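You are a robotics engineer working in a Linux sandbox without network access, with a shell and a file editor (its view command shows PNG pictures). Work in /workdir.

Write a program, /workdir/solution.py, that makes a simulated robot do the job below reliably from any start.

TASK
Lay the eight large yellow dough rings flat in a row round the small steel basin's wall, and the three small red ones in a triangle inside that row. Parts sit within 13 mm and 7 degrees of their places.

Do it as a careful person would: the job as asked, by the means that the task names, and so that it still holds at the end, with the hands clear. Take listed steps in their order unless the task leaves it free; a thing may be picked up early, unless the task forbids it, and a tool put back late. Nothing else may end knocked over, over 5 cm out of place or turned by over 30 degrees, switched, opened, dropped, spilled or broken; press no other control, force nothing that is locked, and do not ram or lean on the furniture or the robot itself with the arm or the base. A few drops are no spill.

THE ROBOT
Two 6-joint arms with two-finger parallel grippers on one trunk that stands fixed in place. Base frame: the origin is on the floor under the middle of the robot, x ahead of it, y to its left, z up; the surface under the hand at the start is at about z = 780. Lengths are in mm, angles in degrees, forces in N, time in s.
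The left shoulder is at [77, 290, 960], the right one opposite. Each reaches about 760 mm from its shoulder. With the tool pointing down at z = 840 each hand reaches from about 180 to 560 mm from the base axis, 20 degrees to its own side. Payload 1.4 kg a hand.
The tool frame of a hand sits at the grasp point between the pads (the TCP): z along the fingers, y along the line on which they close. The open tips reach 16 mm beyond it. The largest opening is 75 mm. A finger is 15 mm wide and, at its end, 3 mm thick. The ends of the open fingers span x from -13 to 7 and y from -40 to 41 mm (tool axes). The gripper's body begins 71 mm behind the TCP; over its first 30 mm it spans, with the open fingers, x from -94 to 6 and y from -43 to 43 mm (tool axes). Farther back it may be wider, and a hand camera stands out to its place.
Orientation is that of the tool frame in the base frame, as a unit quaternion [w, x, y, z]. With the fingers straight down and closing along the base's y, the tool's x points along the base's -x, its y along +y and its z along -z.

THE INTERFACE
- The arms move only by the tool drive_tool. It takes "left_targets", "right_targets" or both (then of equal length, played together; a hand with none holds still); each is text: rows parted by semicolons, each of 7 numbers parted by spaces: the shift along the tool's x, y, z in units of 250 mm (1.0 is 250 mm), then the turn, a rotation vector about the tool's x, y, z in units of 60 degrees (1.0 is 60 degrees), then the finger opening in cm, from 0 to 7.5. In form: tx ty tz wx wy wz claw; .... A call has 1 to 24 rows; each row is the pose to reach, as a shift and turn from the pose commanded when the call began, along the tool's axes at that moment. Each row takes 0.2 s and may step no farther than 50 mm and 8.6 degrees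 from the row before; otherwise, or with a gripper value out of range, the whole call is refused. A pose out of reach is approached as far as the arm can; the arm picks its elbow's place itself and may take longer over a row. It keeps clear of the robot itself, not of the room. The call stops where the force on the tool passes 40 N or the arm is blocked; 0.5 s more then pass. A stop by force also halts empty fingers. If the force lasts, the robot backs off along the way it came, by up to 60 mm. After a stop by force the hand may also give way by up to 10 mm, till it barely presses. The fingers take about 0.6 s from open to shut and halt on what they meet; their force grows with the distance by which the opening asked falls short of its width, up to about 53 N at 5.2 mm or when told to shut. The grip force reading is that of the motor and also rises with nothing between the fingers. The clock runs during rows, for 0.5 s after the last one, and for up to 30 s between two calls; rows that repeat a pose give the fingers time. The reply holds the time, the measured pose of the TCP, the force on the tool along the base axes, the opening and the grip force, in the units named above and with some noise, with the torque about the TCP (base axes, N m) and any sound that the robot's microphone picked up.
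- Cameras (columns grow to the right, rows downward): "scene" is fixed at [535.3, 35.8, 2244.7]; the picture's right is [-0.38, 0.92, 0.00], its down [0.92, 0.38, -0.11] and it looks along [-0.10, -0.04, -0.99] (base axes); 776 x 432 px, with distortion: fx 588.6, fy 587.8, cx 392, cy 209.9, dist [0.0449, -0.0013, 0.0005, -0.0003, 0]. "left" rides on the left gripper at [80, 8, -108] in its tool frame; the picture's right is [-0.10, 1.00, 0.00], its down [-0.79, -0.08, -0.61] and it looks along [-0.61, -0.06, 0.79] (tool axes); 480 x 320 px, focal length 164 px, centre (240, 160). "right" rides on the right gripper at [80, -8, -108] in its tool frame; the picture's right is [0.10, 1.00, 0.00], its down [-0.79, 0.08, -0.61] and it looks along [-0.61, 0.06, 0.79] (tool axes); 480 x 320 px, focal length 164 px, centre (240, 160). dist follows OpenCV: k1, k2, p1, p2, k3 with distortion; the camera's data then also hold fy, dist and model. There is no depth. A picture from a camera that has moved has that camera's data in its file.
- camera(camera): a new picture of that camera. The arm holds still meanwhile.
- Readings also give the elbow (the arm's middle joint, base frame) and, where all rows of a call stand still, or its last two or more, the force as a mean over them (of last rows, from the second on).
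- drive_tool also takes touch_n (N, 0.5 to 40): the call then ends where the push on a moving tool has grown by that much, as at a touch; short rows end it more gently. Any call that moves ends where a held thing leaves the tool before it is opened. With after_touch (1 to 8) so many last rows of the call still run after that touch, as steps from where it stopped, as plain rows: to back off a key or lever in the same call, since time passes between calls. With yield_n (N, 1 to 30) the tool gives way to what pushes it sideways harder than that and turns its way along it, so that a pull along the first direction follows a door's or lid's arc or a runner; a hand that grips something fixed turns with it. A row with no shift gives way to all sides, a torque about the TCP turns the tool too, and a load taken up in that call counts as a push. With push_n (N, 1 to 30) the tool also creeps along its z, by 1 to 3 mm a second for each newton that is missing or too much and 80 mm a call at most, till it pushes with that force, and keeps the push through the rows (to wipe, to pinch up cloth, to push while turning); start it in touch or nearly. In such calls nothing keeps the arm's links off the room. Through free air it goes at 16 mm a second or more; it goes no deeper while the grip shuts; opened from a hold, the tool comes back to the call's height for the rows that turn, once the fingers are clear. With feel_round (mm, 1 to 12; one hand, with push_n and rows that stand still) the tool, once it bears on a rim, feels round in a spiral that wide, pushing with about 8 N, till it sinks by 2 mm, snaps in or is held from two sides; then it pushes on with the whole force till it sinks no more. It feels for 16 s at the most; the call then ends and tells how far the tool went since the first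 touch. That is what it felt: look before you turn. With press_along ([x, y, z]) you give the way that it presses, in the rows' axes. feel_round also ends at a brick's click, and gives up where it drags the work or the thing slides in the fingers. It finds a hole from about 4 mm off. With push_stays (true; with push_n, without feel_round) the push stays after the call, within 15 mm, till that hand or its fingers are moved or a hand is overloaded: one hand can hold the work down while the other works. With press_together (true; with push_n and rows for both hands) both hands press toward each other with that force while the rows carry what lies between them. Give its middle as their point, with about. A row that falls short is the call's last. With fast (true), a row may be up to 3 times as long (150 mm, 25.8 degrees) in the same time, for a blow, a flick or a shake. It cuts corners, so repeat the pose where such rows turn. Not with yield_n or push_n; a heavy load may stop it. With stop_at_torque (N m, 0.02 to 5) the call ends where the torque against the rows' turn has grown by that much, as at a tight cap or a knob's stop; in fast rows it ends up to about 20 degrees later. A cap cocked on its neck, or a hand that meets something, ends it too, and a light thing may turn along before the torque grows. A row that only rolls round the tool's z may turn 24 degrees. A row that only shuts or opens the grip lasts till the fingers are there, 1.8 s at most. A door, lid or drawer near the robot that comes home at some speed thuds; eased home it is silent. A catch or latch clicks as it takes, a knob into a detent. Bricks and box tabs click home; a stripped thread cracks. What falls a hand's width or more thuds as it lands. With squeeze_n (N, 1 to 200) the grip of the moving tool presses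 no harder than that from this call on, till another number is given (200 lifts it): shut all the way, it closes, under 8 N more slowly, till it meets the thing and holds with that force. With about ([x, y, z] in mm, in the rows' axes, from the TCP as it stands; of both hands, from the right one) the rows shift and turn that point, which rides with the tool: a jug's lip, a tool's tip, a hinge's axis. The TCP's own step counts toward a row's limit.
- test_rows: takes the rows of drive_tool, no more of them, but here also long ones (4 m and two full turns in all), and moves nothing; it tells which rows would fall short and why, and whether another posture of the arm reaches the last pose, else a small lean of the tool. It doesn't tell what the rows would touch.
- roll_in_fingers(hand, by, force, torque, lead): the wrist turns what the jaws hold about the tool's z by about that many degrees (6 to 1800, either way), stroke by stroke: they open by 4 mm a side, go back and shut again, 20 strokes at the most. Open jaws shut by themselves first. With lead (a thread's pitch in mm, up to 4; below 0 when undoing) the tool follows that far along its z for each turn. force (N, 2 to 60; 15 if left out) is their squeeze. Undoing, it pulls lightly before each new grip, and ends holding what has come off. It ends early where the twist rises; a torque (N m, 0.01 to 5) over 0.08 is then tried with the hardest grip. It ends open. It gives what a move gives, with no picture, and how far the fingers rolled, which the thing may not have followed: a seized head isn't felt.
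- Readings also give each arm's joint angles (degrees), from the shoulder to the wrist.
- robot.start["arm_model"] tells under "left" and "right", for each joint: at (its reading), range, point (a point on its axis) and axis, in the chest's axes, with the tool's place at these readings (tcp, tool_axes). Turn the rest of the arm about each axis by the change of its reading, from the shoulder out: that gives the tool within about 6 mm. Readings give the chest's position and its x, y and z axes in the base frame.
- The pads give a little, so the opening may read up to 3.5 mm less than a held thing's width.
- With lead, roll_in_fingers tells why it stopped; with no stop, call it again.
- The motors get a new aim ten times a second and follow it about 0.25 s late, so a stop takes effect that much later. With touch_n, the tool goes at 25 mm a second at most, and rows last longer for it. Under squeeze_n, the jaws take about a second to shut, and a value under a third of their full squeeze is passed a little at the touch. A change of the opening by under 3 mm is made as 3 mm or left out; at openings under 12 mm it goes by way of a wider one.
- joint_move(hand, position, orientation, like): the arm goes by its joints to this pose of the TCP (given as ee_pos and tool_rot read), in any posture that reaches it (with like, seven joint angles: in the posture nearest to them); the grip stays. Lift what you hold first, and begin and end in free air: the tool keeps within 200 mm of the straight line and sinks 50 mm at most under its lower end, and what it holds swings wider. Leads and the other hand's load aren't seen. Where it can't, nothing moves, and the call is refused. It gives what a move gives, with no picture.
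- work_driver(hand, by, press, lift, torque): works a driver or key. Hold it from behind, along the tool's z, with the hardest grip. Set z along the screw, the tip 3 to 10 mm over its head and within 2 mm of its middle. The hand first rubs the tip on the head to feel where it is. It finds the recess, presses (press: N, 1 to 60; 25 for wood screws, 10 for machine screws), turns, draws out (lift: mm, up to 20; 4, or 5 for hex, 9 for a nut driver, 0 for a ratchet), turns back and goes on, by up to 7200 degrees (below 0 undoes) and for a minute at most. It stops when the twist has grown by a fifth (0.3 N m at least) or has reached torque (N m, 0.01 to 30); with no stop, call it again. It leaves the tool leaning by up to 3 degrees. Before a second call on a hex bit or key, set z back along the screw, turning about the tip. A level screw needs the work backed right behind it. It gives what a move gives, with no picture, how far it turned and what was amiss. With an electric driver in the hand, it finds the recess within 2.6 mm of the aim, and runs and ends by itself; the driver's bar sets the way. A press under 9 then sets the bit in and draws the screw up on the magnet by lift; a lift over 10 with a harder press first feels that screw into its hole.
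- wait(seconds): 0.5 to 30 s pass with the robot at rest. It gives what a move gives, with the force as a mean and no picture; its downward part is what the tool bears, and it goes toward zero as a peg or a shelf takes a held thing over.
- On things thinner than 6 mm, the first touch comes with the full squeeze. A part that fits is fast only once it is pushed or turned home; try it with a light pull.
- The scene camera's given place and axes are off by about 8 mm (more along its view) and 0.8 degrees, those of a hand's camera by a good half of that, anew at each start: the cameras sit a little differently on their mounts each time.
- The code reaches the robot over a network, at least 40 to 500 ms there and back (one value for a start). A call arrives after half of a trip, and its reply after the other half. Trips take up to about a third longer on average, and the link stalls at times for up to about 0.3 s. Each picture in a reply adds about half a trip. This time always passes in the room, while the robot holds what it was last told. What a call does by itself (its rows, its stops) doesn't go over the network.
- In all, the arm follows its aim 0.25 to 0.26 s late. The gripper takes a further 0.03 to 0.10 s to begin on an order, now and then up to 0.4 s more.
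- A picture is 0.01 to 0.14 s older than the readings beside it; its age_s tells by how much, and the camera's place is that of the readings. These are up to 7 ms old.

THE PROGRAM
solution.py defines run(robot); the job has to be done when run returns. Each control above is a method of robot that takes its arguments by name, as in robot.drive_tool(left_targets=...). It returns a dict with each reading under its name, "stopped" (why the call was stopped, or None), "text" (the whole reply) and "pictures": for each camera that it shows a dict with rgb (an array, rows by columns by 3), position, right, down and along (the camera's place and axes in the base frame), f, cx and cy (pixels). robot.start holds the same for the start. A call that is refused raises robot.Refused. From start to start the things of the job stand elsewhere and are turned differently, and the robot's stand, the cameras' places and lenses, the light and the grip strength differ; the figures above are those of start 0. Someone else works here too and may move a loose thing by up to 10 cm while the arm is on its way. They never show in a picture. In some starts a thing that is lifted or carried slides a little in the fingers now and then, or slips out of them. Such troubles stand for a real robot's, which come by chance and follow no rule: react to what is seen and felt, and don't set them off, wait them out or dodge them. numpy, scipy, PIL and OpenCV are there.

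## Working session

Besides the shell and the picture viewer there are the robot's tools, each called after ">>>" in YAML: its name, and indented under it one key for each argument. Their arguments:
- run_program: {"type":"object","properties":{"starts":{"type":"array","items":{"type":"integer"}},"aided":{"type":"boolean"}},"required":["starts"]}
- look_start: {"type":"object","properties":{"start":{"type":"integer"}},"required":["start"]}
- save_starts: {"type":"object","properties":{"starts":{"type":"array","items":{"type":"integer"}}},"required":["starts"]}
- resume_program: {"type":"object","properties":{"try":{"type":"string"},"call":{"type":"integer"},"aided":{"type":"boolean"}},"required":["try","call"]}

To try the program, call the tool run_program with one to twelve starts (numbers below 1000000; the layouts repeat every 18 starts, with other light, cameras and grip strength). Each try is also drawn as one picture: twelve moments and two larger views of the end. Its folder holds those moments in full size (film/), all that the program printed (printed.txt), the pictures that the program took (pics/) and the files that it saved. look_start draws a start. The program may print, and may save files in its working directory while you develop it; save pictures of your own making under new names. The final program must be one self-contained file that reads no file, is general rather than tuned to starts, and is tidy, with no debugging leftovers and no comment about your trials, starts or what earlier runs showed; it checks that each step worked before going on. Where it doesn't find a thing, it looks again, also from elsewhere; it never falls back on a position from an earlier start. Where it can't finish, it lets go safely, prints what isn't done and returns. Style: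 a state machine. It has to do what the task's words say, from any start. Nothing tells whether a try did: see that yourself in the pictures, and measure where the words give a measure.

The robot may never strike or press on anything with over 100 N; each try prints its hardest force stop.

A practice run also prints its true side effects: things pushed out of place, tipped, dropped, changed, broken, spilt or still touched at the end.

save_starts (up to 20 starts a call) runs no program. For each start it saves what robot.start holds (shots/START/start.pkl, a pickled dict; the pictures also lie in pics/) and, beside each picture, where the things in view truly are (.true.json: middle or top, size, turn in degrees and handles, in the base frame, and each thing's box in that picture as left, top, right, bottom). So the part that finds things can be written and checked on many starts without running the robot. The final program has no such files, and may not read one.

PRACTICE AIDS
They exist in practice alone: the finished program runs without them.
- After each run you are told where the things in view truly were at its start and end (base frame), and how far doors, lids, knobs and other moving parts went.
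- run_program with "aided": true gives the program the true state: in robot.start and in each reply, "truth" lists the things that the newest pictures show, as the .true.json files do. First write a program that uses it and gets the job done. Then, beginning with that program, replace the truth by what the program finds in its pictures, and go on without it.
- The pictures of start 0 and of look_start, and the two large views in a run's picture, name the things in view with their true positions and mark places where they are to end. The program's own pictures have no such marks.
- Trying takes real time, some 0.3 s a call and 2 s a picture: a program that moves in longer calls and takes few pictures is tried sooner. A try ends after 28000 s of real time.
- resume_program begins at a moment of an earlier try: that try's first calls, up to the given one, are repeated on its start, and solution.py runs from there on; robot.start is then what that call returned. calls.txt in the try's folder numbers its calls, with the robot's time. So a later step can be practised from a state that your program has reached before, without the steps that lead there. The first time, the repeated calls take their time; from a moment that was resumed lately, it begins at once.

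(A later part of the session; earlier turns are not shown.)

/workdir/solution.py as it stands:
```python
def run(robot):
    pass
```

```bash
cd /workdir; ls runs | tail -30; ls runs/018_start7; cat runs/018_start7/dbg.txt | cut -c1-220; cat dev/an_block.py; cat dev/replay.py
```

```text
002_start1
003_start0
004_start5
004_start9
005_start12
006_start5
007_start5
008_start13
008_start5
009_start5
009_start8
010_start5
010_start8
011_start5
011_start7
012_start5
013_start5
014_start5
015_start5
016_start5
017_start5
018_start11
018_start14
018_start5
018_start7
019_start7
020_start7
021_start11
calls.txt
dbg.txt
film
film.png
log.pkl
pics
printed.txt
solution.py
== SURVEY t=0 call=0
  scene scale 1.0100 turn -0.68
  table [ 483.6 -128.7] 11 placed 0 phase {'yellow': 0, 'red': 0} basin err [0.2 2.7] TRUE 
   in basin 
== CALIBRATE t=10 call=5
left seen 0 rim None pairs 0 tips [1, 0] mount [3.6 0.9 2.8] offsets [0. 0. 0. 0. 0. 0.] [0. 0. 0.]
left seen 7 rim None pairs 6 tips [1, 1] mount [5.4 1.7 1.1] offsets [ 0.1  1.8  0.7  0.8 -1.1  1.2] [ 27.2 -15.4  -0.1]
left seen 10 rim None pairs 8 tips [2, 2] mount [5.1 2.2 1.4] offsets [-0.4 -0.4  1.7  2.2 -2.6  1.3] [ 36.6 -13.9   1.3]
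left seen 5 rim [ 483.8 -131.2  823.4] pairs 5 tips [3, 3] mount [5.1 1.8 1. ] offsets [-0.1  1.3  1.6  1.5 -2.7  1.7] [ 37.8 -11.4   5.9]
left seen 4 rim [ 479.7 -130.3  819.7] pairs 5 tips [4, 4] mount [4.7 1.6 1. ] offsets [-0.8  1.3  2.3  1.2 -3.2  1. ] [ 40.6 -12.3   9. ]
left seen 5 rim [ 481.9 -124.9  818.1] pairs 6 tips [5, 5] mount [4.9 1.6 1.2] offsets [-0.7  1.5  2.5  0.7 -2.9  1.1] [ 39.5 -13.2  10.1]
right seen 0 rim [470.1 -99.7 831.7] pairs 1 tips [1, 1] mount [-4.3 -2.   0.7] offsets [-1.3  1.1  0.8  0.3  0.8 -0.1] [ 12.  -12.3  -0.4]
right seen 3 rim None pairs 2 tips [1, 2] mount [-4.5 -2.1  1.3] offsets [-1.5 -0.1  1.4  2.3 -0.8 -1.1] [ 29.2 -11.5   0.7]
right seen 4 rim None pairs 4 tips [2, 2] mount [-4.3 -2.2  1.2] offsets [-0.6 -0.6  1.7  2.6  0.3  0.1] [ 29.4 -13.4   0.4]
right seen 3 rim [ 488.7 -132.1  815.7] pairs 2 tips [2, 2] mount [-4.3 -2.2  1.2] offsets [-0.3 -1.   1.5  3.5 -0.2 -0.5] [ 31.1 -18.3   0.5]
== SURVEY t=117 call=63
  table [ 483.6 -128.7] 11 placed 0 phase {'yellow': 0, 'red': 0} basin err [0.1 2.7] TRUE 
   in basin 
== DECIDE t=117 call=64
  transfer right yellow [339.7  88.5 797. ] tilt 0 -> [ 558.6 -128.7  789. ]  cost 0.6 slant -10 wrist [ -0.8   9.3 107.9] tries 0
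== APPROACH t=117 call=64
  hover d [-10.6  -2.6   3.9] tilt 3 dir 30 q 0.90 guess tilt 0 dir 0 true d [-0.1 -1.   0. ] tilt 0
== GRASP t=133 call=69
  low d [1.5 1.7 3. ] tilt 3 dir 23 q 0.85 guess tilt 0 dir 0 true d [-0.1 -1.   0. ] tilt 0
  down 4.1 [-0.2  0.7 -4.1]
    stroke 50.30 -> 49.9 / 5.8
    stroke 47.00 -> 45.4 / 3.5
  STOPPED drive_tool stopped in row 1 (right hand): the held thing left the tool; the commanded pose is now the measured one
  held [-1.  0. 12.] [-10.   0.] -> d [ 4.3 -0.3 -1.5] [-1.  -2.1] q 0.91 sq 3.0 w 45.4 exp tilt 1 true d [4.4 0.9 4.1] tilt 0
== CARRY t=146 call=80
  drop wrist [-17.8  -6.2 -22.4] closing vs radial -90 back vs inward 180 ring tilt 5 clear wall 12.9 rings 99.0
  held [-1.  0. 12.] [-10.   0.] -> d [ 4.5  0.3 -3.1] [-0.8 -4.2] q 0.73 sq 3.2 w 45.4 exp tilt 4 true d [ 6.7 -0.1  1.5] tilt 3
  rim [ 5.6 -1.   0.5]
  target [0. 0. 0.] gap 1.3
== LAY t=156 call=83
  held [-1.  0. 12.] [-10.   0.] -> d [ 3.3  0.5 -1.2] [ 1.5 -1.9] q 0.64 sq 2.7 w 45.4 exp tilt 5 true d [ 0.5 -1.7  0.8] tilt 4
  rim [ 1.1 -0.2 -2.7]
  target [0. 0. 0.] gap 1.3
  laid 1.4 [-6.5 -1.3  1.4]
== INSPECT t=166 call=90
  inspect yellow n 1 d [-6.  -5.3  0.5] tilt 4.2 q 0.77 gap 7.1 true d [-2.4 -3.5  0. ] (tool [ 2.3 -3.5 -0.6]) tilt 0.0
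== SURVEY t=166 call=91
  table [ 485.2 -125.2] 11 placed 1 phase {'yellow': 0, 'red': 0} basin err [0.7 2.1] TRUE r71.1/a-3/z789.0/t0
   in basin r70.6/a-4
== DECIDE t=172 call=94
  transfer right yellow [293.5 198.8 792.4] tilt 20 -> [ 538.2 -178.3  789. ]  cost 2.0 slant 10 wrist [ -11.8  -10.5 -108.8] tries 0
== APPROACH t=172 call=94
  hover d [0.4 0.3 4.4] tilt 19 dir 177 q 0.84 guess tilt 20 dir 170 true d [-1.1 -0.7  0.6] tilt 20
== GRASP t=189 call=99
  low d [-1.9 -1.2  0.8] tilt 22 dir 179 q 0.74 guess tilt 19 dir 177 true d [-1.1 -0.7  0.8] tilt 20
  down 4.4 [ 1.   0.8 -3.4]
    stroke 50.30 -> 49.2 / 1.6
    stroke 47.00 -> 47.0 / 0.8
  held [-1.  -0.  11.6] [ 8.2 -1.6] -> d [ 2.8 -0.  -2.1] [ 0.9 -1.2] q 0.85 sq 1.0 w 47.0 exp tilt 20 true d [ 1.3 -0.9  3.5] tilt 22
== CARRY t=200 call=108
  drop wrist [-2.6 -5.4 70.8] closing vs radial 51 back vs inward 39 ring tilt 4 clear wall 6.2 rings 5.4
  held [-1.  -0.  11.6] [ 8.2 -1.6] -> NONE sq 0.5 w 47.0 exp tilt 4 true d [ 5.4 -2.1  1.1] tilt 8
== RECOVER t=210 call=111
  held [-1.  -0.  11.6] [ 8.2 -1.6] -> NONE sq 0.5 w 47.0 exp tilt 4 true d [ 5.4 -2.2  1.1] tilt 8
== SURVEY t=213 call=114
  table [ 485.1 -125.3] 11 placed 2 phase {'yellow': 0, 'red': 0} basin err [0.6 2.1] TRUE r77.1/a-44/z789.0/t0 r71.1/a-3/z789.0/t0
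   in basin r70.8/a-4 r77.4/a-46
== DECIDE t=220 call=117
  transfer left yellow [462.7  65.2 792.6] tilt 20 -> [538.2 -72.2 789. ]  cost 3.0 slant -20 wrist [-4.3  2.7 16.5] tries 0
== APPROACH t=220 call=117
  hover d [ 2.8 -1.4 -7.2] tilt 21 dir -14 q 0.92 guess tilt 20 dir -12 true d [ 0.9 -1.3  0.4] tilt 19
== GRASP t=232 call=121
  low d [-0.3 -0.  -2.2] tilt 20 dir -12 q 0.90 guess tilt 21 dir -14 true d [ 0.9 -1.3  0.4] tilt 19
  down 0.3 [-0.1  0.7  0.7]
    stroke 50.30 -> 50.2 / 1.0
    stroke 47.00 -> 45.6 / 3.3
  held [-1.  -0.   9.9] [-20.1  -0.7] -> d [ 0.8  0.  -0.9] [1.5 1.2] q 0.90 sq 3.2 w 45.6 exp tilt 22 true d [ 2.8 -2.  -3.1] tilt 20
== CARRY t=244 call=131
  drop wrist [-25.4  25.2  44. ] closing vs radial 51 back vs inward 141 ring tilt 10 clear wall 6.4 rings 6.6
  held [-1.  -0.   9.9] [-20.1  -0.7] -> d [ 1.2  0.  -1.7] [0.1 0.6] q 0.93 sq 3.5 w 45.6 exp tilt 10 true d [ 5.2  0.1 -3.9] tilt 12
  rim [ 3.4 -2.1  0.7]
  near [ 1.3  2.6 -0.4] q0.5
  target [0. 0. 0.] gap 1.3
== LAY t=247 call=133
  held [-1.  -0.   9.9] [-20.1  -0.7] -> d [ 0.3  0.4 -1.4] [0.8 1.9] q 0.78 sq 3.1 w 45.6 exp tilt 10 true d [-0.9 -3.6 -2. ] tilt 11
  rim [-4.1  1.8 -1.5]
  target [0. 0. 0.] gap 1.3
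  laid 2.5 [ 2.3 -0.4  2.5]
== INSPECT t=258 call=140
  inspect yellow n 1 d [-1.6  0.2  1.1] tilt 2.8 q 0.88 gap 2.3 true d [-2.5 -2.2  0. ] (tool [ 2.4 -1.9 -1.4]) tilt 0.0
== SURVEY t=258 call=141
  table [ 485.2 -125.3] 11 placed 3 phase {'yellow': 0, 'red': 0} basin err [0.7 2.1] TRUE r77.1/a-44/z789.0/t0 r71.1/a-3/z789.0/t0 r72.9/a47/z789.0/t0
   in basin r72.5/a46 r70.9/a-5 r77.4/a-46
== DECIDE t=264 call=144
  transfer left yellow [463. 350. 797.] tilt 0 -> [332. 100. 797.] RELAY cost 6.2 slant 0 wrist [  -4.9    3.1 -100.2] tries 0
== APPROACH t=264 call=144
  hover d [-1.6 -2.7 -5.3] tilt 4 dir 29 q 0.94 guess tilt 0 dir 0 true d [0.9 0.7 0. ] tilt 0
== GRASP t=278 call=148
  low d [-1.3 -1.2 -1.8] tilt 4 dir 29 q 0.89 guess tilt 0 dir 0 true d [0.9 0.7 0. ] tilt 0
  down -0.5 [-0.4 -2.4  0.5]
    stroke 50.30 -> 51.1 / 13.3
    stroke 47.00 -> 45.6 / 4.5
  STOPPED drive_tool stopped in row 1 (left hand): the held thing left the tool; the commanded pose is now the measured one
  held [-1.  0. 11.] [0. 0.] -> d [ 0.9 -0.2  0.1] [2.8 1.9] q 0.81 sq 4.2 w 45.6 exp tilt 1 true d [ 3.6  1.3 -3.4] tilt 1
== CARRY t=288 call=157
  drop wrist [ -5.    3.1 101.8] closing vs radial 38 back vs inward 128 ring tilt 0 clear wall 119.0 rings 67.4
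  held [-1.  0. 11.] [0. 0.] -> d [ 1.3  0.3 -0.1] [1.1 2.1] q 0.81 sq 4.0 w 45.6 exp tilt 0 true d [ 4.5 -1.   2.2] tilt 3
  target [0. 0. 0.] gap 50.0
== LAY t=299 call=160
  held [-1.  0. 11.] [0. 0.] -> d [ 1.3  0.6 -0.2] [ 3.5 -2.1] q 0.65 sq 4.0 w 45.6 exp tilt 0 true d [ 4.7 -4.   1.4] tilt 3
  target [0. 0. 0.] gap 50.0
  laid 0.7 [1.4 0.6 0.7]
== SURVEY t=308 call=166
  table [ 485.2 -125.2] 11 placed 3 phase {'yellow': 0, 'red': 0} basin err [0.7 2.1] TRUE r77.1/a-44/z789.0/t0 r71.1/a-3/z789.0/t0 r72.9/a47/z789.0/t0
   in basin r72.5/a46 r71.0/a-5 r77.4/a-46
== DECIDE t=316 call=170
  transfer right yellow [339.4  94.9 797. ] tilt 0 -> [ 485.2 -200.2  789. ]  cost 2.2 slant 0 wrist [ -4.1  -0.7 -96.6] tries 1
== APPROACH t=316 call=170
  hover d [-2.1 -0.6  2. ] tilt 2 dir -60 q 0.89 guess tilt 0 dir 0 true d [ 0.2 -0.3  0. ] tilt 0
== GRASP t=332 call=175
  low d [-1.3  0.8  0.7] tilt 2 dir -52 q 0.92 guess tilt 0 dir 0 true d [ 0.2 -0.3  0. ] tilt 0
  down -0.1 [ 0.7 -0.7  0.1]
    stroke 50.30 -> 50.2 / 2.3
  STOPPED drive_tool stopped in row 1 (right hand): the held thing left the tool; the commanded pose is now the measured one
    stroke 47.00 -> 45.6 / 3.3
  held [-1.  0. 11.] [0. 0.] -> d [ 0.7 -0.4 -1.9] [-1.7 -1.3] q 0.92 sq 3.1 w 45.6 exp tilt 0 true d [-1.9  0.9  2.6] tilt 0
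== CARRY t=344 call=185
  drop wrist [-4.2 -0.7 38.9] closing vs radial 60 back vs inward 30 ring tilt 0 clear wall 6.8 rings 6.5
  held [-1.  0. 11.] [0. 0.] -> d [-0.4  0.7 -0.6] [ 2.  -3.1] q 0.56 sq 3.1 w 45.6 exp tilt 0 true d [ 0.8 -4.   1.1] tilt 0
  rim [-2.3 -0.2 -0.5]
  near [1.5 6.1 0. ] q0.6 NEW[ 12.3 -28.    0.1] q0.6
  target [0. 0. 0.] gap 1.3
== LAY t=352 call=188
  held [-1.  0. 11.] [0. 0.] -> d [ 0.1  0.1 -2.3] [-3.  3.] q 0.66 sq 3.2 w 45.6 exp tilt 0 true d [ 1.7 -3.4 -0.6] tilt 0
  rim [-1.1  0.4 -2.5]
  near [-0.7  0.9  0.2] q0.7
  target [0. 0. 0.] gap 1.3
  laid 0.5 [-1.1 -0.   0.5]
== INSPECT t=360 call=194
  inspect yellow n 1 d [-3.2  2.5 -0.8] tilt 1.6 q 0.80 gap 3.7 true d [-0.6 -5.9  0. ] (tool [ 5.4 -2.4  0. ]) tilt 0.0
== SURVEY t=360 call=195
  table [ 488.2 -128.4] 11 placed 4 phase {'yellow': 0, 'red': 0} basin err [0.7 2. ] TRUE r77.1/a-44/z789.0/t0 r71.1/a-2/z789.0/t0 r75.0/a-92/z789.0/t0 r73.6/a47/z789.0/t0
   in basin r72.5/a47 r76.0/a-93 r70.6/a-4 r76.8/a-45
== DECIDE t=366 call=198
  transfer left yellow [449.8 262.8 797. ] tilt 0 -> [488.2 -53.4 789. ]  cost 0.6 slant -10 wrist [-14.5  -0.2 -20.1] tries 0
== APPROACH t=366 call=198
  hover d [ 2.  -1.8 -5. ] tilt 2 dir 144 q 0.93 guess tilt 0 dir 0 true d [0.9 0.2 0. ] tilt 0
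== GRASP t=376 call=202
  low d [ 0.4 -0.6 -1.9] tilt 2 dir 134 q 0.92 guess tilt 0 dir 0 true d [0.9 0.2 0. ] tilt 0
  down 1.4 [-0.1  0.1 -1.4]
    stroke 50.30 -> 50.6 / 0.7
    stroke 47.00 -> 47.0 / 1.3
  STOPPED drive_tool stopped in row 1 (left hand): the held thing left the tool; the commanded pose is now the measured one
  held [-1. -0. 12.] [-10.   0.] -> d [ 1.4 -0.1  0.7] [-0.2  1.2] q 0.89 sq 0.9 w 46.8 exp tilt 1 true d [ 1.8 -0.6 -2.1] tilt 1
== CARRY t=387 call=211
  drop wrist [-19.3  -1.6 -19.4] closing vs radial -60 back vs inward 30 ring tilt 5 clear wall 8.5 rings 10.8
  held [-1. -0. 12.] [-10.   0.] -> d [ 1.4 -0.5  0.1] [1.4 2.1] q 0.50 sq 1.0 w 46.8 exp tilt 5 true d [ 2.6 -1.6  0.4] tilt 4
  rim [ 0.7 -2.6  0.9]
  near [-3.6  2.1  0.2] q0.8
  target [-4.   0.5  0. ] gap 0.7
== LAY t=392 call=213
  held [-1. -0. 12.] [-10.   0.] -> d [ 0.6 -0.5  1.1] [0.3 0.9] q 0.76 sq 1.2 w 47.0 exp tilt 5 true d [-1.6 -0.4  1.2] tilt 4
  rim [-1.4  1.5 -0.2]
  target [-4.   0.5  0. ] gap 0.7
  laid 0.6 [ 0.3 -1.3  0.6]
== INSPECT t=400 call=218
  inspect yellow n 1 d [ 2.5 -5.1 -5.4] tilt 7.0 q 0.53 gap -2.3 true d [ 0.1 -2.7  0. ] (tool [-2.3 -1.3  0.6]) tilt 0.0
  inspect yellow n 1 d [ 2.5 -5.1 -5.4] tilt 7.0 q 0.53 gap -2.3 true d [ 0.1 -2.7  0. ] (tool [-2.3 -1.3  0.6]) tilt 0.0
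  inspect yellow n 2 d [ 6.  -2.5 -6.7] tilt 5.4 q 0.64 gap -4.7 true d [ 0.1 -2.7  0. ] (tool [-2.3 -1.3  0.6]) tilt 0.0
== SURVEY t=410 call=224
  table [ 488.2 -128.3] 11 placed 5 phase {'yellow': 0, 'red': 0} basin err [0.7 2.1] TRUE r77.1/a-44/z789.0/t0 r71.1/a-2/z789.0/t0 r75.0/a-92/z789.0/t0 r74.1/a93/z789.0/t0 r73.6/a47/z789.0/t0
   in basin r72.5/a47 r73.9/a93 r76.1/a-93 r70.6/a-4 r77.0/a-46
== DECIDE t=417 call=227
  transfer left yellow [351.  383.8 797. ] tilt 0 -> [ 435.2 -181.3  789. ]  cost 5.2 slant -15 wrist [-20.1   4.    1.9] tries 0
== APPROACH t=417 call=227
Traceback (most recent call last):
  File "solution.py", line 1627, in run
    _L["job"] = Job(_Spy(robot)); _L["job"].run()
                                  ~~~~~~~~~~~~~^^
  File "solution.py", line 1205, in run
    state = getattr(self, state.name.lower())()
  File "solution.py", line 1351, in approach
    arm.hover(grip.position, grip.rotation)
    ~~~~~~~~~^^^^^^^^^^^^^^^^^^^^^^^^^^^^^^
  File "solution.py", line 704, in hover
    self.travel(at_height(position, TRAVEL_Z + self.overhang(rotation)), rotation)
    ~~~~~~~~~~~^^^^^^^^^^^^^^^^^^^^^^^^^^^^^^^^^^^^^^^^^^^^^^^^^^^^^^^^^^^^^^^^^^^
  File "solution.py", line 701, in travel
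    self.follow(np.clip(goals, *self.kinematics.limits))
    ~~~~~~~~~~~^^^^^^^^^^^^^^^^^^^^^^^^^^^^^^^^^^^^^^^^^
  File "solution.py", line 666, in follow
    return self.lead(goals, learn)
           ~~~~~~~~~^^^^^^^^^^^^^^
  File "solution.py", line 690, in lead
    self.drive(rows, [self.opening] * len(rows))
    ~~~~~~~~~~^^^^^^^^^^^^^^^^^^^^^^^^^^^^^^^^^^
  File "solution.py", line 658, in drive
    reply = self.robot.drive_tool(**{self.side + "_targets": text})
  File "solution.py", line 1620, in call
    if _L["clock"] > LIMIT: raise KeyError("dev limit")
                            ^^^^^^^^^^^^^^^^^^^^^^^^^^^
KeyError: 'dev limit'

from mont import *
exec(''.join(open(f).read() for f in ('p0_head.py','p1_vision.py','p2_arm.py')))
np.set_printoptions(precision=1,suppress=True,linewidth=200)
st,log=pickle.load(open(f'/workdir/runs/{sys.argv[1]}/log.pkl','rb'))
for rg in sys.argv[2:]:
    a,b=map(int,rg.split('-'))
    for i in range(a,b+1):
        n,k,r=log[i]
        T=r.get('truth') or []
        T=T.get('things',T) if isinstance(T,dict) else T
        if "left_tool_rot" not in r:
            print(i,n,k,[(x['centre'],x['tilt']) for x in T if 'dough ring' in x['name'] and 'p' in dir() and apart(np.array(x['centre']),p)<70]);continue
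        sd='left' if 'left_targets' in k or k.get('camera')=='left' or k.get('hand')=='left' else 'right'
        R=Rotation.from_quat(np.roll(r[sd+'_tool_rot'],-1)).as_matrix();p=np.array(r[sd+'_ee_pos'])
        t=k.get(sd+'_targets','')
        print(i,sd[0],'rows',t.count(';')+1,p,'F',r[sd+'_wrist_force'],'T',r[sd+'_wrist_torque'],'w',t.split()[-1][:4] if t else '',r[sd+'_gripper_width'],r[sd+'_gripper_force'],'STOP' if r['stopped'] else '', [l for l in r['text'].split('\n') if 'sound' in l or 'hear' in l])
    print()
"""replay(run) -> module namespace, with a fake robot that feeds the logged replies."""
import pickle,os,sys,numpy as np
class End(BaseException): pass
class Fake:
    class Refused(Exception): pass
    def __init__(s,start,log,upto=10**9): s.start,s.log,s.i,s.upto=start,log,0,upto
    def __getattr__(s,name):
        def call(**kw):
            if s.i>=min(len(s.log),s.upto): raise End()
            n,k,r=s.log[s.i]; assert n==name,(s.i,n,name); s.i+=1; return r
        return call
def load(run):
    d='/workdir/runs/'+run
    ns={'__name__':'sol'}; import types; m=types.ModuleType('sol'); sys.modules['sol']=m
    exec(open(d+'/solution.py').read(),m.__dict__)
    m._L['f']=open('/dev/null','w'); m.print=lambda *a,**k:None
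    return m,pickle.load(open(d+'/log.pkl','rb'))
def play(m,data,upto=10**9):
    fake=Fake(*data,upto); m.fake=fake
    job=m._L['job']=m.Job(m._Spy(fake))
    try: job.run()
    except End: pass
    return job
```

```bash
cd /workdir; cat runs/018_start11/dbg.txt | cut -c1-220; cat runs/018_start11/printed.txt
```

```text
== SURVEY t=0 call=0
  scene scale 0.9988 turn 0.00
  table [483.5 -67.3] 11 placed 0 phase {'yellow': 0, 'red': 0} basin err [0.1 1.2] TRUE 
   in basin 
== CALIBRATE t=10 call=5
left seen 6 rim [493.9 -59.2 814.4] pairs 5 tips [1, 1] mount [-4.8 -2.5 -3.6] offsets [-0.   0.1  0.3  0.2  0.2  1.3] [-10.2  -6.5  -0. ]
left seen 8 rim None pairs 6 tips [2, 2] mount [ -1.5  -5.2 -13.2] offsets [-0.2  1.8 -0.8  0.7 -0.7  1.5] [ 0.8 -9.3  3.9]
left seen 7 rim None pairs 6 tips [3, 3] mount [-4.3 -2.7 -3.3] offsets [-0.5  1.4 -0.2  0.5 -1.   1.2] [-5.3 -9.  10.8]
left seen 6 rim [480.5 -65.4 815.8] pairs 7 tips [3, 3] mount [-4.3 -2.7 -3.3] offsets [-0.2  1.1  0.8 -0.5 -0.8  1.5] [-3.9 -7.6 11.8]
right seen 2 rim [488.9 -46.2 829.7] pairs 2 tips [1, 1] mount [-3.8 -4.4  2.4] offsets [-0.8  0.4  1.   0.8  0.7  0.5] [-8.7 -6.2  0. ]
right seen 4 rim None pairs 4 tips [2, 1] mount [-3.9 -4.4  2.4] offsets [-0.1 -0.5  0.9  2.7 -0.5  1.5] [  3.9 -12.    2.4]
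right seen 5 rim None pairs 4 tips [3, 1] mount [-3.8 -4.4  2.4] offsets [ 1.1 -0.2  0.8  2.6  0.4  2.3] [  6.  -18.    1.7]
right seen 2 rim [482.1 -69.7 817.1] pairs 2 tips [4, 1] mount [-3.7 -4.4  2.5] offsets [ 1.4 -0.4  0.6  3.2  0.7  2.6] [  6.4 -18.6   2.1]
right seen 3 rim [484.8 -72.1 815.4] pairs 4 tips [5, 2] mount [-3.6 -4.4  2.8] offsets [ 1.4 -0.2  0.3  3.3  0.8  2.5] [  4.9 -17.6   1.9]
== SURVEY t=117 call=54
  table [483.5 -67.3] 11 placed 0 phase {'yellow': 0, 'red': 0} basin err [0.1 1.2] TRUE 
   in basin 
== DECIDE t=117 call=55
  transfer right yellow [365.2 112.2 791.9] tilt 19 -> [558.5 -67.3 789. ]  cost 1.5 slant -15 wrist [-12.5  -0.3  93.6] tries 0
== APPROACH t=117 call=55
  hover d [-13.3  -4.5   1.2] tilt 20 dir -174 q 0.82 guess tilt 19 dir 180 true d [ 0.3 -0.9  1.1] tilt 19
== GRASP t=134 call=60
  low d [0.7 1.4 3. ] tilt 20 dir -172 q 0.81 guess tilt 20 dir -174 true d [-0.7  0.1 -0.3] tilt 19
  down 3.6 [-0.5  0.9 -2.8]
    stroke 50.30 -> 51.1 / 0.7
    stroke 47.00 -> 47.0 / 1.4
  held [-1.  -0.1 11.9] [-14.7   2.5] -> d [ 3.7  0.5 -1.8] [-0.8 -2.3] q 0.80 sq 1.3 w 47.0 exp tilt 20 true d [1.  0.6 3.1] tilt 20
== CARRY t=148 call=70
  drop wrist [-27.8  -1.   -0.8] closing vs radial -66 back vs inward 156 ring tilt 11 clear wall 9.8 rings 99.0
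  held [-1.  -0.1 11.9] [-14.7   2.5] -> d [1.8 0.4 0.9] [ 0.5 -2.5] q 0.85 sq 1.0 w 47.0 exp tilt 9 true d [7.5 2.7 0.9] tilt 8
  rim None
== CARRY t=156 call=73
  drop wrist [-27.8  -0.9  -0.6] closing vs radial 32 back vs inward 122 ring tilt 11 clear wall 40.9 rings 33.4
  held [-1.  -0.1 11.9] [-14.7   2.5] -> d [ 3.8  0.4 -1.9] [-2.2 -3.4] q 0.72 sq 0.9 w 47.0 exp tilt 11 true d [8.2 2.6 1.1] tilt 10
  near [ 9.1  7.8 -0.2] q0.9
  target [0. 0. 0.] gap 35.8
== LAY t=161 call=75
  held [-1.  -0.1 11.9] [-14.7   2.5] -> d [ 3.7  0.5 -2.3] [-1.6 -2.7] q 0.72 sq 1.0 w 47.0 exp tilt 10 true d [7.3 2.1 1.6] tilt 10
  near [7.9 5.8 0.4] q0.7
  target [0. 0. 0.] gap 34.2
  laid 4.5 [0.6 1.1 4.5]
== SURVEY t=172 call=81
  table [544.1 -75.4] 11 placed 0 phase {'yellow': 0, 'red': 0} basin err [0.8 1.1] TRUE 
   in basin 
== DECIDE t=179 call=84
  transfer right yellow [426.2 123.9 797. ] tilt 0 -> [619.1 -75.4 789. ]  cost 6.3 slant -25 wrist [-27.8   1.7   5. ] tries 1
== APPROACH t=179 call=84
  hover d [ 8.  10.3 -5.5] tilt 6 dir -151 q 0.83 guess tilt 0 dir 0 true d [ 0.2 -0.6  0. ] tilt 0
== GRASP t=194 call=88
  low d [0.6 1.8 0.6] tilt 4 dir -142 q 0.67 guess tilt 0 dir 0 true d [ 0.2 -0.6  0. ] tilt 0
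  down 8.3 [-9.7 -1.7 -4.7]
== SURVEY t=202 call=93
  table [544.1 -75.4] 11 placed 0 phase {'yellow': 0, 'red': 0} basin err [0.8 1.1] TRUE 
   in basin 
== DECIDE t=210 call=96
  transfer right yellow [426.3 124.1 797. ] tilt 0 -> [619.1 -75.4 789. ]  cost 8.3 slant -25 wrist [-28.3  -1.2  -0.9] tries 2
== APPROACH t=210 call=96
  hover d [ 7.   7.3 -7.2] tilt 3 dir -134 q 0.81 guess tilt 0 dir 0 true d [ 0.1 -0.8  0. ] tilt 0
== GRASP t=226 call=101
  low d [ 1.6  2.9 -0.1] tilt 3 dir -135 q 0.67 guess tilt 0 dir 0 true d [ 0.1 -0.8  0. ] tilt 0
  down 7.9 [-6.7 -0.  -5.5]
== SURVEY t=234 call=106
  table [544.1 -75.4] 11 placed 0 phase {'yellow': 0, 'red': 0} basin err [0.8 1.1] TRUE 
   in basin 
== DECIDE t=241 call=109
  transfer right yellow [505.2 139.1 797. ] tilt 0 -> [619.1 -75.4 789. ]  cost 9.7 slant -40 wrist [-43.2   5.8   8.7] tries 0
== APPROACH t=241 call=109
  hover d [1.9 1.5 2.5] tilt 3 dir -85 q 0.85 guess tilt 0 dir 0 true d [ 0.2 -0.9  0. ] tilt 0
== GRASP t=255 call=113
  low d [0.1 0.2 1.3] tilt 2 dir -77 q 0.80 guess tilt 0 dir 0 true d [ 0.2 -0.9  0. ] tilt 0
  down 2.6 [-1.6  1.2 -2.1]
    stroke 50.30 -> 50.2 / 1.1
  STOPPED drive_tool stopped in row 1 (right hand): the held thing left the tool; the commanded pose is now the measured one
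    stroke 47.00 -> 45.7 / 2.8
  held [-1.   0.  14.5] [-40.   0.] -> d [ 6.4 -0.5 -5. ] [-0.1 -1.8] q 0.83 sq 4.1 w 45.8 exp tilt 1 true d [9.4 1.  0.3] tilt 2
== CARRY t=270 call=123
  drop wrist [-38.7  -3.7  -3.3] closing vs radial -72 back vs inward 162 ring tilt 5 clear wall 10.0 rings 99.0
  held [-1.   0.  14.5] [-40.   0.] -> d [ 6.  -0.  -5.1] [-11.8  -0.8] q 0.97 sq 3.0 w 45.8 exp tilt 6 true d [ 7.9  2.5 -3.3] tilt 15
  rim [ -0.5 -13.8   3. ]
  target [0. 0. 0.] gap 1.3
== LAY t=274 call=125
  held [-1.   0.  14.5] [-40.   0.] -> d [ 4.4  3.7 -4.8] [-39.2   0.4] q 0.50 sq 2.9 w 45.7 exp tilt 6 true d [ 10.  -10.5  -7. ] tilt 9
  rim [-2.6 -2.4  0.5]
  target [0. 0. 0.] gap 1.3
  laid -1.8 [ 0.7  0.  -1.8]
== INSPECT t=284 call=131
  inspect yellow n 1 d [ 0.4 -0.1 -1.2] tilt 3.4 q 0.71 gap 0.9 true d [ -2.9 -14.1   0. ] (tool [  5.8 -12.5  -4.1]) tilt 0.0
== SURVEY t=284 call=132
  table [545.4 -88.2] 11 placed 1 phase {'yellow': 0, 'red': 0} basin err [0.1 1.2] TRUE r71.0/a0/z789.0/t0
   in basin r70.5/a-0
== DECIDE t=292 call=135
  transfer right yellow [420.7 225.5 797. ] tilt 0 -> [ 598.4 -141.3  789. ]  cost 11.7 slant -40 wrist [-44.7   0.3   0.6] tries 0
== APPROACH t=292 call=135
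  hover d [0.5 6.3 0.8] tilt 1 dir 141 q 0.93 guess tilt 0 dir 0 true d [-0.2 -0.4  0. ] tilt 0
== GRASP t=308 call=140
  low d [-1.1 -0.4  0.4] tilt 1 dir 110 q 0.83 guess tilt 0 dir 0 true d [-0.2 -0.4  0. ] tilt 0
  down 0.1 [-1.2  1.2  0.8]
    stroke 50.30 -> 49.1 / 1.5
  STOPPED drive_tool stopped in row 1 (right hand): the held thing left the tool; the commanded pose is now the measured one
    stroke 47.00 -> 46.6 / 2.6
  STOPPED drive_tool stopped in row 1 (right hand): the held thing left the tool; the commanded pose is now the measured one
  held [-1.   0.  14.5] [-40.   0.] -> d [-8.8  8.8  4.9] [-10.7  11.4] q 0.58 sq 3.0 w 46.6 exp tilt 0 true d [ 8.9 -2.1 -3.3] tilt 1
== CARRY t=320 call=149
  drop wrist [-39.9  -1.5  -2.3] closing vs radial -33 back vs inward 123 ring tilt 5 clear wall 5.7 rings 5.8
  held [-1.   0.  14.5] [-40.   0.] -> d [0.9 1.2 1.5] [-0.1  0.4] q 0.69 sq 2.7 w 46.6 exp tilt 6 true d [ 7.3 -5.  -5.8] tilt 6
  rim [ 6.2  4.6 -1.4]
  near [-1.3  1.8 -0.9] q0.6
  target [ 0.  -0.5  0. ] gap 0.9
== LAY t=326 call=151
  held [-1.   0.  14.5] [-40.   0.] -> d [0.9 1.7 0.3] [-0.9 -1.7] q 0.54 sq 2.9 w 46.6 exp tilt 5 true d [ 0.8 -2.7 -1.6] tilt 5
  rim [ 3.5 -0.2 -3.6]
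  near [-2.6  6.8 -0.2] q0.8 NEW[20.6 16.8 -0.7] q0.7
  target [0. 0. 0.] gap 1.3
  laid 1.0 [-1.4  2.2  1. ]
== INSPECT t=335 call=156
  inspect yellow n 1 d [-3.8  1.   2.2] tilt 2.0 q 0.73 gap 4.7 true d [ 3.8 -5.1  0. ] (tool [-2.1 -5.8  1.5]) tilt 0.0
== SURVEY t=335 call=157
  table [550.  -93.7] 11 placed 2 phase {'yellow': 0, 'red': 0} basin err [0.7 0.7] TRUE r74.2/a-44/z789.0/t0 r71.1/a2/z789.0/t0
   in basin r70.9/a3 r73.5/a-44
== DECIDE t=342 call=160
  transfer left yellow [445.6 435.3 795. ] tilt 28 -> [603.  -40.7 789. ]  cost 8.0 slant -30 wrist [-12.   -4.1  41.5] tries 0
== APPROACH t=342 call=160
  hover d [1.1 2.9 1.1] tilt 1 dir 170 q 0.85 guess tilt 28 dir 90 true d [-0.2  0.6  2. ] tilt 0
  transfer left yellow [445.6 435.3 797. ] tilt 0 -> [603.  -40.7 789. ]  cost 9.3 slant -20 wrist [-15.5 -13.6 -46.3] tries 1
  hover d [ 1.4 -4.5 -0. ] tilt 2 dir 66 q 0.80 guess tilt 0 dir 0 true d [-0.2  0.6  0. ] tilt 0
== GRASP t=360 call=167
  low d [-0.3  0.2 -0.5] tilt 2 dir 68 q 0.83 guess tilt 0 dir 0 true d [-0.2  0.6  0. ] tilt 0
  down 2.8 [ 3.4 -0.  -4.2]
    stroke 50.30 -> 49.0 / 2.6
  STOPPED drive_tool stopped in row 1 (left hand): the held thing left the tool; the commanded pose is now the measured one
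    stroke 47.00 -> 46.4 / 3.1
  held [-1.   0.  12.9] [-20.   0.] -> d [-0.2  0.1 -1.9] [-2.4  2.7] q 0.78 sq 3.1 w 46.4 exp tilt 1 true d [-1.1 -0.1  1.7] tilt 1
== CARRY t=373 call=176
  drop wrist [-41.1   6.1   4.9] closing vs radial 21 back vs inward 111 ring tilt 20 clear wall 5.1 rings 8.8
    stroke 47.00 -> 46.4 / 2.3
  held [-1.   0.  12.9] [-20.   0.] -> d [-2.1 -0.3  0.4] [-0.7  0.8] q 0.87 sq 2.3 w 46.4 exp tilt 20 true d [ 0.  -1.6 -2.1] tilt 21
  rim [ 0.3 -1.4  1.4]
  target [-1.5  2.5  0. ] gap 0.5
== LAY t=380 call=179
  held [-1.   0.  12.9] [-20.   0.] -> d [-4.5  0.   2.6] [-0.7  2.8] q 0.69 sq 2.8 w 46.4 exp tilt 20 true d [-3.4 -2.6 -0.5] tilt 21
  rim [ 4.3  0.8 -1.9]
  target [-1.5  2.5  0. ] gap 0.5
  laid 1.0 [ 0.9 -0.3  1. ]
== INSPECT t=391 call=185
  inspect yellow n 1 d [ 2.9 -1.5 -0.6] tilt 2.7 q 0.55 gap -0.4 true d [3.7 0.7 0. ] (tool [-2.4  2.1  2. ]) tilt 0.0
== SURVEY t=391 call=186
  table [553.  -89.9] 11 placed 3 phase {'yellow': 0, 'red': 0} basin err [0.7 1.6] TRUE r75.7/a46/z789.0/t0 r73.6/a-44/z789.0/t0 r71.1/a2/z789.0/t0
   in basin r73.5/a-44 r75.3/a45 r70.5/a3
== DECIDE t=398 call=189
  transfer left yellow [507.7 307.9 797. ] tilt 0 -> [505.  -53.9 789. ] RELAY cost 8.3 slant -15 wrist [-15.   -5.8 -27. ] tries 0
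== APPROACH t=398 call=189
  hover d [ 1.1 -1.4 -2.6] tilt 0 dir -105 q 0.92 guess tilt 0 dir 0 true d [-0.3  0.2  0. ] tilt 0
== GRASP t=410 call=193
  low d [ 1.9 -0.7 -2.4] tilt 1 dir 75 q 0.90 guess tilt 0 dir 0 true d [-0.3  0.2  0. ] tilt 0
  down 2.8 [ 1.1 -0.1 -3.3]
    stroke 50.30 -> 49.4 / 1.1
  STOPPED drive_tool stopped in row 1 (left hand): the held thing left the tool; the commanded pose is now the measured one
    stroke 47.00 -> 47.8 / 1.0
Traceback (most recent call last):
  File "solution.py", line 1627, in run
    _L["job"] = Job(_Spy(robot)); _L["job"].run()
                                  ~~~~~~~~~~~~~^^
  File "solution.py", line 1205, in run
    state = getattr(self, state.name.lower())()
  File "solution.py", line 1387, in grasp
    arm.take(ring.in_tool(grip.position, grip.rotation))
    ~~~~~~~~^^^^^^^^^^^^^^^^^^^^^^^^^^^^^^^^^^^^^^^^^^^^
  File "solution.py", line 754, in take
    self.open(GRIP[ring.kind] + strokes * STROKE)
    ~~~~~~~~~^^^^^^^^^^^^^^^^^^^^^^^^^^^^^^^^^^^^
  File "solution.py", line 749, in open
    self.drive([self.aim] * len(openings), openings)
    ~~~~~~~~~~^^^^^^^^^^^^^^^^^^^^^^^^^^^^^^^^^^^^^^
  File "solution.py", line 658, in drive
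    reply = self.robot.drive_tool(**{self.side + "_targets": text})
  File "solution.py", line 1620, in call
    if _L["clock"] > LIMIT: raise KeyError("dev limit")
                            ^^^^^^^^^^^^^^^^^^^^^^^^^^^
KeyError: 'dev limit'

^^^^^^^^^^^^^^^
  File "solution.py", line 658, in drive
    reply = self.robot.drive_tool(**{self.side + "_targets": text})
  File "solution.py", line 1620, in call
    if _L["clock"] > LIMIT: raise KeyError("dev limit")
                            ^^^^^^^^^^^^^^^^^^^^^^^^^^^
KeyError: 'dev limit'

clock 421 calls 200 real 724
```

```bash
cd /workdir; cat > dev/xb_head.py <<'EOF'
import numpy as np
from scipy.spatial.transform import Rotation
np.set_printoptions(precision=1, suppress=True, linewidth=200)
class H:
    def __init__(s, robot, side="right"):
        s.robot, s.side, s.r = robot, side, robot.start
        s.R = Rotation.from_quat(np.roll(s.r[side + "_tool_rot"], -1)).as_matrix()
    def show(s, tag):
        r, sd = s.r, s.side
        print(tag, np.array(r[sd + "_ee_pos"]), "F", np.array(r[sd + "_wrist_force"]), "w", r[sd + "_gripper_width"], r[sd + "_gripper_force"], (r["stopped"] or "")[:40], [l for l in r["text"].split("\n") if "sound" in l or "hear" in l])
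    def move(s, d, w, n=1, hold=2, **kw):
        rows = []
        for k in list(range(1, n + 1)) + [n] * hold:
            t = np.array(d, float) * k / n @ s.R / 250
            rows.append("%.6f %.6f %.6f 0 0 0 %.3f" % (*t, w / 10))
        s.r = s.robot.drive_tool(**{s.side + "_targets": "; ".join(rows)}, **kw)
        s.show("move %s %.1f" % (d, w))
EOF
cat dev/xb_head.py > solution.py; cat >> solution.py <<'EOF'
def run(robot):
    h = H(robot); h.show("start")
    h.move((0, 0, 0), 58)
    h.move((0, 0, 30), 58, 3)
EOF
sed -n 76,90p runs/018_start7/calls.txt | cut -c1-150
```

```text
76 142.0 s drive_tool
77 143.2 s drive_tool
78 144.5 s drive_tool
79 146.3 s drive_tool
80 146.3 s camera
81 152.0 s drive_tool
82 155.9 s drive_tool
83 156.0 s camera
84 158.0 s drive_tool
85 158.1 s camera
86 160.0 s drive_tool
87 161.7 s drive_tool
88 163.3 s drive_tool
89 164.5 s drive_tool
90 166.4 s drive_tool
```

>>> resume_program:
  try: "018_start7"
  call: 80
  aided: true

```text
start 7: the program ran to its end; ended at 149 s after 2 calls; force stops 0; side effects: none; picture: runs/022_start7/film.png
truly, at the start (base frame, mm): small steel basin middle [466.0, -108.0, 799.0], turned -93.0 degrees; large yellow dough ring middle [328.0, 400.0, 797.0], turned -62.0 degrees; large yellow dough ring middle [311.0, 316.0, 797.0], turned -175.0 degrees; large yellow dough ring middle [273.0, 215.0, 793.0], turned -140.0 degrees; large yellow dough ring middle [321.0, 107.0, 797.0], turned -123.0 degrees; large yellow dough ring middle [441.0, 368.0, 797.0], turned 81.0 degrees; large yellow dough ring middle [428.0, 281.0, 797.0], turned -175.0 degrees; large yellow dough ring middle [431.0, 200.0, 797.0], turned 85.0 degrees; large yellow dough ring middle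 [443.0, 85.0, 793.0], turned -111.0 degrees; small red dough ring middle [296.0, -387.0, 791.0], turned 18.0 degrees; small red dough ring middle [377.0, -307.0, 797.0], turned -79.0 degrees; small red dough ring middle [398.0, -500.0, 792.0], turned -165.0 degrees; wide pastry board middle [375.0, 247.0, 786.0], turned -100.0 degrees; narrow pastry board middle [355.0, -375.0, 786.0], turned -90.0 degrees
truly, at the end (base frame, mm): small steel basin middle [466.0, -108.0, 799.0], turned -93.0 degrees; large yellow dough ring middle [328.0, 401.0, 797.0], turned -63.0 degrees; large yellow dough ring middle [311.0, 318.0, 797.0], turned -175.0 degrees; large yellow dough ring middle [273.0, 216.0, 793.0], turned -139.0 degrees; large yellow dough ring middle [322.0, 107.0, 797.0], turned -118.0 degrees; large yellow dough ring middle [441.0, 369.0, 797.0], turned 81.0 degrees; large yellow dough ring middle [429.0, 282.0, 797.0], turned -175.0 degrees; large yellow dough ring middle [431.0, 201.0, 797.0], turned 84.0 degrees; large yellow dough ring middle [444.0, 85.0, 793.0], turned -111.0 degrees; small red dough ring middle [296.0, -387.0, 791.0], turned 18.0 degrees; small red dough ring middle [377.0, -307.0, 797.0], turned -79.0 degrees; small red dough ring middle [398.0, -500.0, 792.0], turned -165.0 degrees; wide pastry board middle [376.0, 248.0, 786.0], turned -100.0 degrees; bottle cap middle [410.0, 642.0, 1028.0], turned -90.0 degrees; green water bottle middle [410.0, 642.0, 907.0], turned -90.0 degrees; striped board middle [672.0, 309.0, 788.0], turned -73.0 degrees
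start [308.1 123.3 861.3] F [-0.3  0.3 -1.5] w 45.4 3.5  []
move (0, 0, 0) 58.0 [308.2 123.  861.6] F [ 0.9  0.  -2.2] w 58.3 0.0  []
move (0, 0, 30) 58.0 [307.5 122.2 890.9] F [-0.1 -1.3 -1.4] w 58.3 0.2  []
```

```bash
cd /workdir; cat dev/xb_head.py > solution.py; cat >> solution.py <<'EOF'
def run(robot):
    h = H(robot); h.show("start")
    h.move((0, 0, -30), 47, 4)
    for i in range(12):
        h.move((0, 0, -2.5), 47, 1)
        if h.r["right_wrist_force"][2] > 8: break
    h.move((0, 0, 0), 58)
    h.move((0, 0, 50), 58, 3)
EOF
```

```text
(no output)
```

>>> resume_program:
  try: "018_start7"
  call: 80

```text
start 7: the program ran to its end; ended at 165 s after 15 calls; force stops 0; side effects: none; picture: runs/023_start7/film.png
truly, at the start (base frame, mm): small steel basin middle [466.0, -108.0, 799.0], turned -93.0 degrees; large yellow dough ring middle [328.0, 400.0, 797.0], turned -62.0 degrees; large yellow dough ring middle [311.0, 316.0, 797.0], turned -175.0 degrees; large yellow dough ring middle [273.0, 215.0, 793.0], turned -140.0 degrees; large yellow dough ring middle [321.0, 107.0, 797.0], turned -123.0 degrees; large yellow dough ring middle [441.0, 368.0, 797.0], turned 81.0 degrees; large yellow dough ring middle [428.0, 281.0, 797.0], turned -175.0 degrees; large yellow dough ring middle [431.0, 200.0, 797.0], turned 85.0 degrees; large yellow dough ring middle [443.0, 85.0, 793.0], turned -111.0 degrees; small red dough ring middle [296.0, -387.0, 791.0], turned 18.0 degrees; small red dough ring middle [377.0, -307.0, 797.0], turned -79.0 degrees; small red dough ring middle [398.0, -500.0, 792.0], turned -165.0 degrees; wide pastry board middle [375.0, 247.0, 786.0], turned -100.0 degrees; narrow pastry board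 middle [355.0, -375.0, 786.0], turned -90.0 degrees
truly, at the end (base frame, mm): small steel basin middle [466.0, -108.0, 799.0], turned -93.0 degrees; large yellow dough ring middle [328.0, 401.0, 797.0], turned -63.0 degrees; large yellow dough ring middle [311.0, 318.0, 797.0], turned -175.0 degrees; large yellow dough ring middle [273.0, 216.0, 793.0], turned -139.0 degrees; large yellow dough ring middle [326.0, 115.0, 797.0], turned -118.0 degrees; large yellow dough ring middle [441.0, 369.0, 797.0], turned 81.0 degrees; large yellow dough ring middle [429.0, 282.0, 797.0], turned -175.0 degrees; large yellow dough ring middle [431.0, 201.0, 797.0], turned 84.0 degrees; large yellow dough ring middle [444.0, 85.0, 793.0], turned -111.0 degrees; small red dough ring middle [296.0, -387.0, 791.0], turned 18.0 degrees; small red dough ring middle [377.0, -307.0, 797.0], turned -79.0 degrees; small red dough ring middle [398.0, -500.0, 792.0], turned -165.0 degrees; wide pastry board middle [376.0, 248.0, 786.0], turned -100.0 degrees; bottle cap middle [410.0, 642.0, 1028.0], turned -90.0 degrees; green water bottle middle [410.0, 642.0, 907.0], turned -90.0 degrees; striped board middle [672.0, 309.0, 788.0], turned -73.0 degrees
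start [308.1 123.3 861.3] F [-0.3  0.3 -1.5] w 45.4 3.5  []
move (0, 0, -30) 47.0 [309.2 125.7 846.4] F [1.7 3.4 0.8] w 45.4 2.8  []
move (0, 0, -2.5) 47.0 [309.4 126.4 845.7] F [ 1.9  2.3 -0.8] w 45.4 2.9  []
move (0, 0, -2.5) 47.0 [310.2 127.7 845.6] F [1.5 2.9 0.5] w 45.4 2.9  []
move (0, 0, -2.5) 47.0 [310.2 127.  843.4] F [2.6 3.1 0. ] w 45.4 2.6  []
move (0, 0, -2.5) 47.0 [310.1 127.1 841.5] F [1.3 4.1 0.7] w 45.4 3.1  []
move (0, 0, -2.5) 47.0 [310.5 128.1 841.1] F [ 1.8  3.4 -0.1] w 45.4 3.3  []
move (0, 0, -2.5) 47.0 [310.7 129.  840.3] F [ 1.9  2.3 -0.2] w 45.4 2.4  []
move (0, 0, -2.5) 47.0 [310.5 128.8 837.5] F [1.6 3.  0.6] w 45.4 3.1  []
move (0, 0, -2.5) 47.0 [310.5 129.2 836.7] F [1.8 1.9 1.8] w 45.4 3.4  []
move (0, 0, -2.5) 47.0 [310.8 129.1 835.8] F [1.7 1.1 1.1] w 45.4 2.7  []
move (0, 0, -2.5) 47.0 [311.1 130.8 835.2] F [ 1.4  1.7 -0.8] w 45.4 2.8  []
move (0, 0, -2.5) 47.0 [311.6 131.6 834.4] F [0.9 1.4 0.6] w 45.4 3.1  []
move (0, 0, -2.5) 47.0 [312.  131.8 832.8] F [1.3 0.5 1.7] w 45.4 3.1  []
move (0, 0, 0) 58.0 [311.5 130.7 829.7] F [0.8 2.4 0.5] w 58.3 0.0  []
move (0, 0, 50) 58.0 [307.1 122.6 850.8] F [-0.6 -1.5 -1.5] w 58.3 0.2  []
```

```bash
cd /workdir; cat dev/xb_head.py > solution.py; cat >> solution.py <<'EOF'
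def run(robot):
    h = H(robot); h.show("start")
    h.move((0, 0, -62), 47, 8)
    for i in range(16):
        h.move((0, 0, -3), 47, 1)
        if h.r["right_wrist_force"][2] > 8: break
    h.move((0, 0, 0), 58)
    h.move((0, 0, 80), 58, 3)
EOF
```

```text
(no output)
```

>>> resume_program:
  try: "018_start7"
  call: 80

```text
start 7: the program ran to its end; ended at 164 s after 13 calls; force stops 0; side effects: none; picture: runs/024_start7/film.png
truly, at the start (base frame, mm): small steel basin middle [466.0, -108.0, 799.0], turned -93.0 degrees; large yellow dough ring middle [328.0, 400.0, 797.0], turned -62.0 degrees; large yellow dough ring middle [311.0, 316.0, 797.0], turned -175.0 degrees; large yellow dough ring middle [273.0, 215.0, 793.0], turned -140.0 degrees; large yellow dough ring middle [321.0, 107.0, 797.0], turned -123.0 degrees; large yellow dough ring middle [441.0, 368.0, 797.0], turned 81.0 degrees; large yellow dough ring middle [428.0, 281.0, 797.0], turned -175.0 degrees; large yellow dough ring middle [431.0, 200.0, 797.0], turned 85.0 degrees; large yellow dough ring middle [443.0, 85.0, 793.0], turned -111.0 degrees; small red dough ring middle [296.0, -387.0, 791.0], turned 18.0 degrees; small red dough ring middle [377.0, -307.0, 797.0], turned -79.0 degrees; small red dough ring middle [398.0, -500.0, 792.0], turned -165.0 degrees; wide pastry board middle [375.0, 247.0, 786.0], turned -100.0 degrees; narrow pastry board middle [355.0, -375.0, 786.0], turned -90.0 degrees
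truly, at the end (base frame, mm): small steel basin middle [466.0, -108.0, 799.0], turned -93.0 degrees; large yellow dough ring middle [328.0, 401.0, 797.0], turned -63.0 degrees; large yellow dough ring middle [311.0, 318.0, 797.0], turned -175.0 degrees; large yellow dough ring middle [273.0, 216.0, 793.0], turned -139.0 degrees; large yellow dough ring middle [327.0, 114.0, 797.0], turned -114.0 degrees; large yellow dough ring middle [441.0, 369.0, 797.0], turned 81.0 degrees; large yellow dough ring middle [429.0, 282.0, 797.0], turned -175.0 degrees; large yellow dough ring middle [431.0, 201.0, 797.0], turned 84.0 degrees; large yellow dough ring middle [444.0, 85.0, 793.0], turned -111.0 degrees; small red dough ring middle [296.0, -387.0, 791.0], turned 18.0 degrees; small red dough ring middle [377.0, -307.0, 797.0], turned -79.0 degrees; small red dough ring middle [398.0, -500.0, 792.0], turned -165.0 degrees; wide pastry board middle [376.0, 248.0, 786.0], turned -100.0 degrees; bottle cap middle [410.0, 642.0, 1028.0], turned -90.0 degrees; green water bottle middle [410.0, 642.0, 907.0], turned -90.0 degrees; striped board middle [672.0, 309.0, 788.0], turned -73.0 degrees
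start [308.1 123.3 861.3] F [-0.3  0.3 -1.5] w 45.4 3.5  []
move (0, 0, -62) 47.0 [312.3 131.8 831.5] F [0.2 0.9 1.6] w 45.4 2.8  []
move (0, 0, -3) 47.0 [312.6 132.3 830. ] F [1.4 1.4 1.2] w 45.4 3.1  []
move (0, 0, -3) 47.0 [312.6 133.4 829.2] F [1.2 0.6 0.9] w 45.4 2.6  []
move (0, 0, -3) 47.0 [312.8 132.6 826.5] F [ 0.5 -0.1  1.1] w 45.4 2.8  []
move (0, 0, -3) 47.0 [313.3 134.  825.9] F [0.4 1.  1.1] w 45.4 2.8  []
move (0, 0, -3) 47.0 [313.3 134.5 823.9] F [-1.2  0.   1.1] w 45.4 2.9  []
move (0, 0, -3) 47.0 [312.8 133.5 818.7] F [-0.9 -0.1  1.7] w 45.4 2.9  []
move (0, 0, -3) 47.0 [313.1 134.9 817. ] F [1.  0.2 4.1] w 45.4 3.3  []
move (0, 0, -3) 47.0 [313.2 134.9 816.8] F [0.1 0.1 5.2] w 45.4 2.6  []
move (0, 0, -3) 47.0 [313.2 134.9 816.6] F [0.5 0.6 6.1] w 45.4 3.5  []
move (0, 0, -3) 47.0 [312.8 135.2 816.5] F [0.4 0.  8.4] w 45.4 3.2  []
move (0, 0, 0) 58.0 [314.  140.2 817.7] F [-0.7 -0.4  5.7] w 58.3 0.0  []
move (0, 0, 80) 58.0 [306.  123.6 847.9] F [ 0.9 -0.4 -1. ] w 58.3 0.0  []
```

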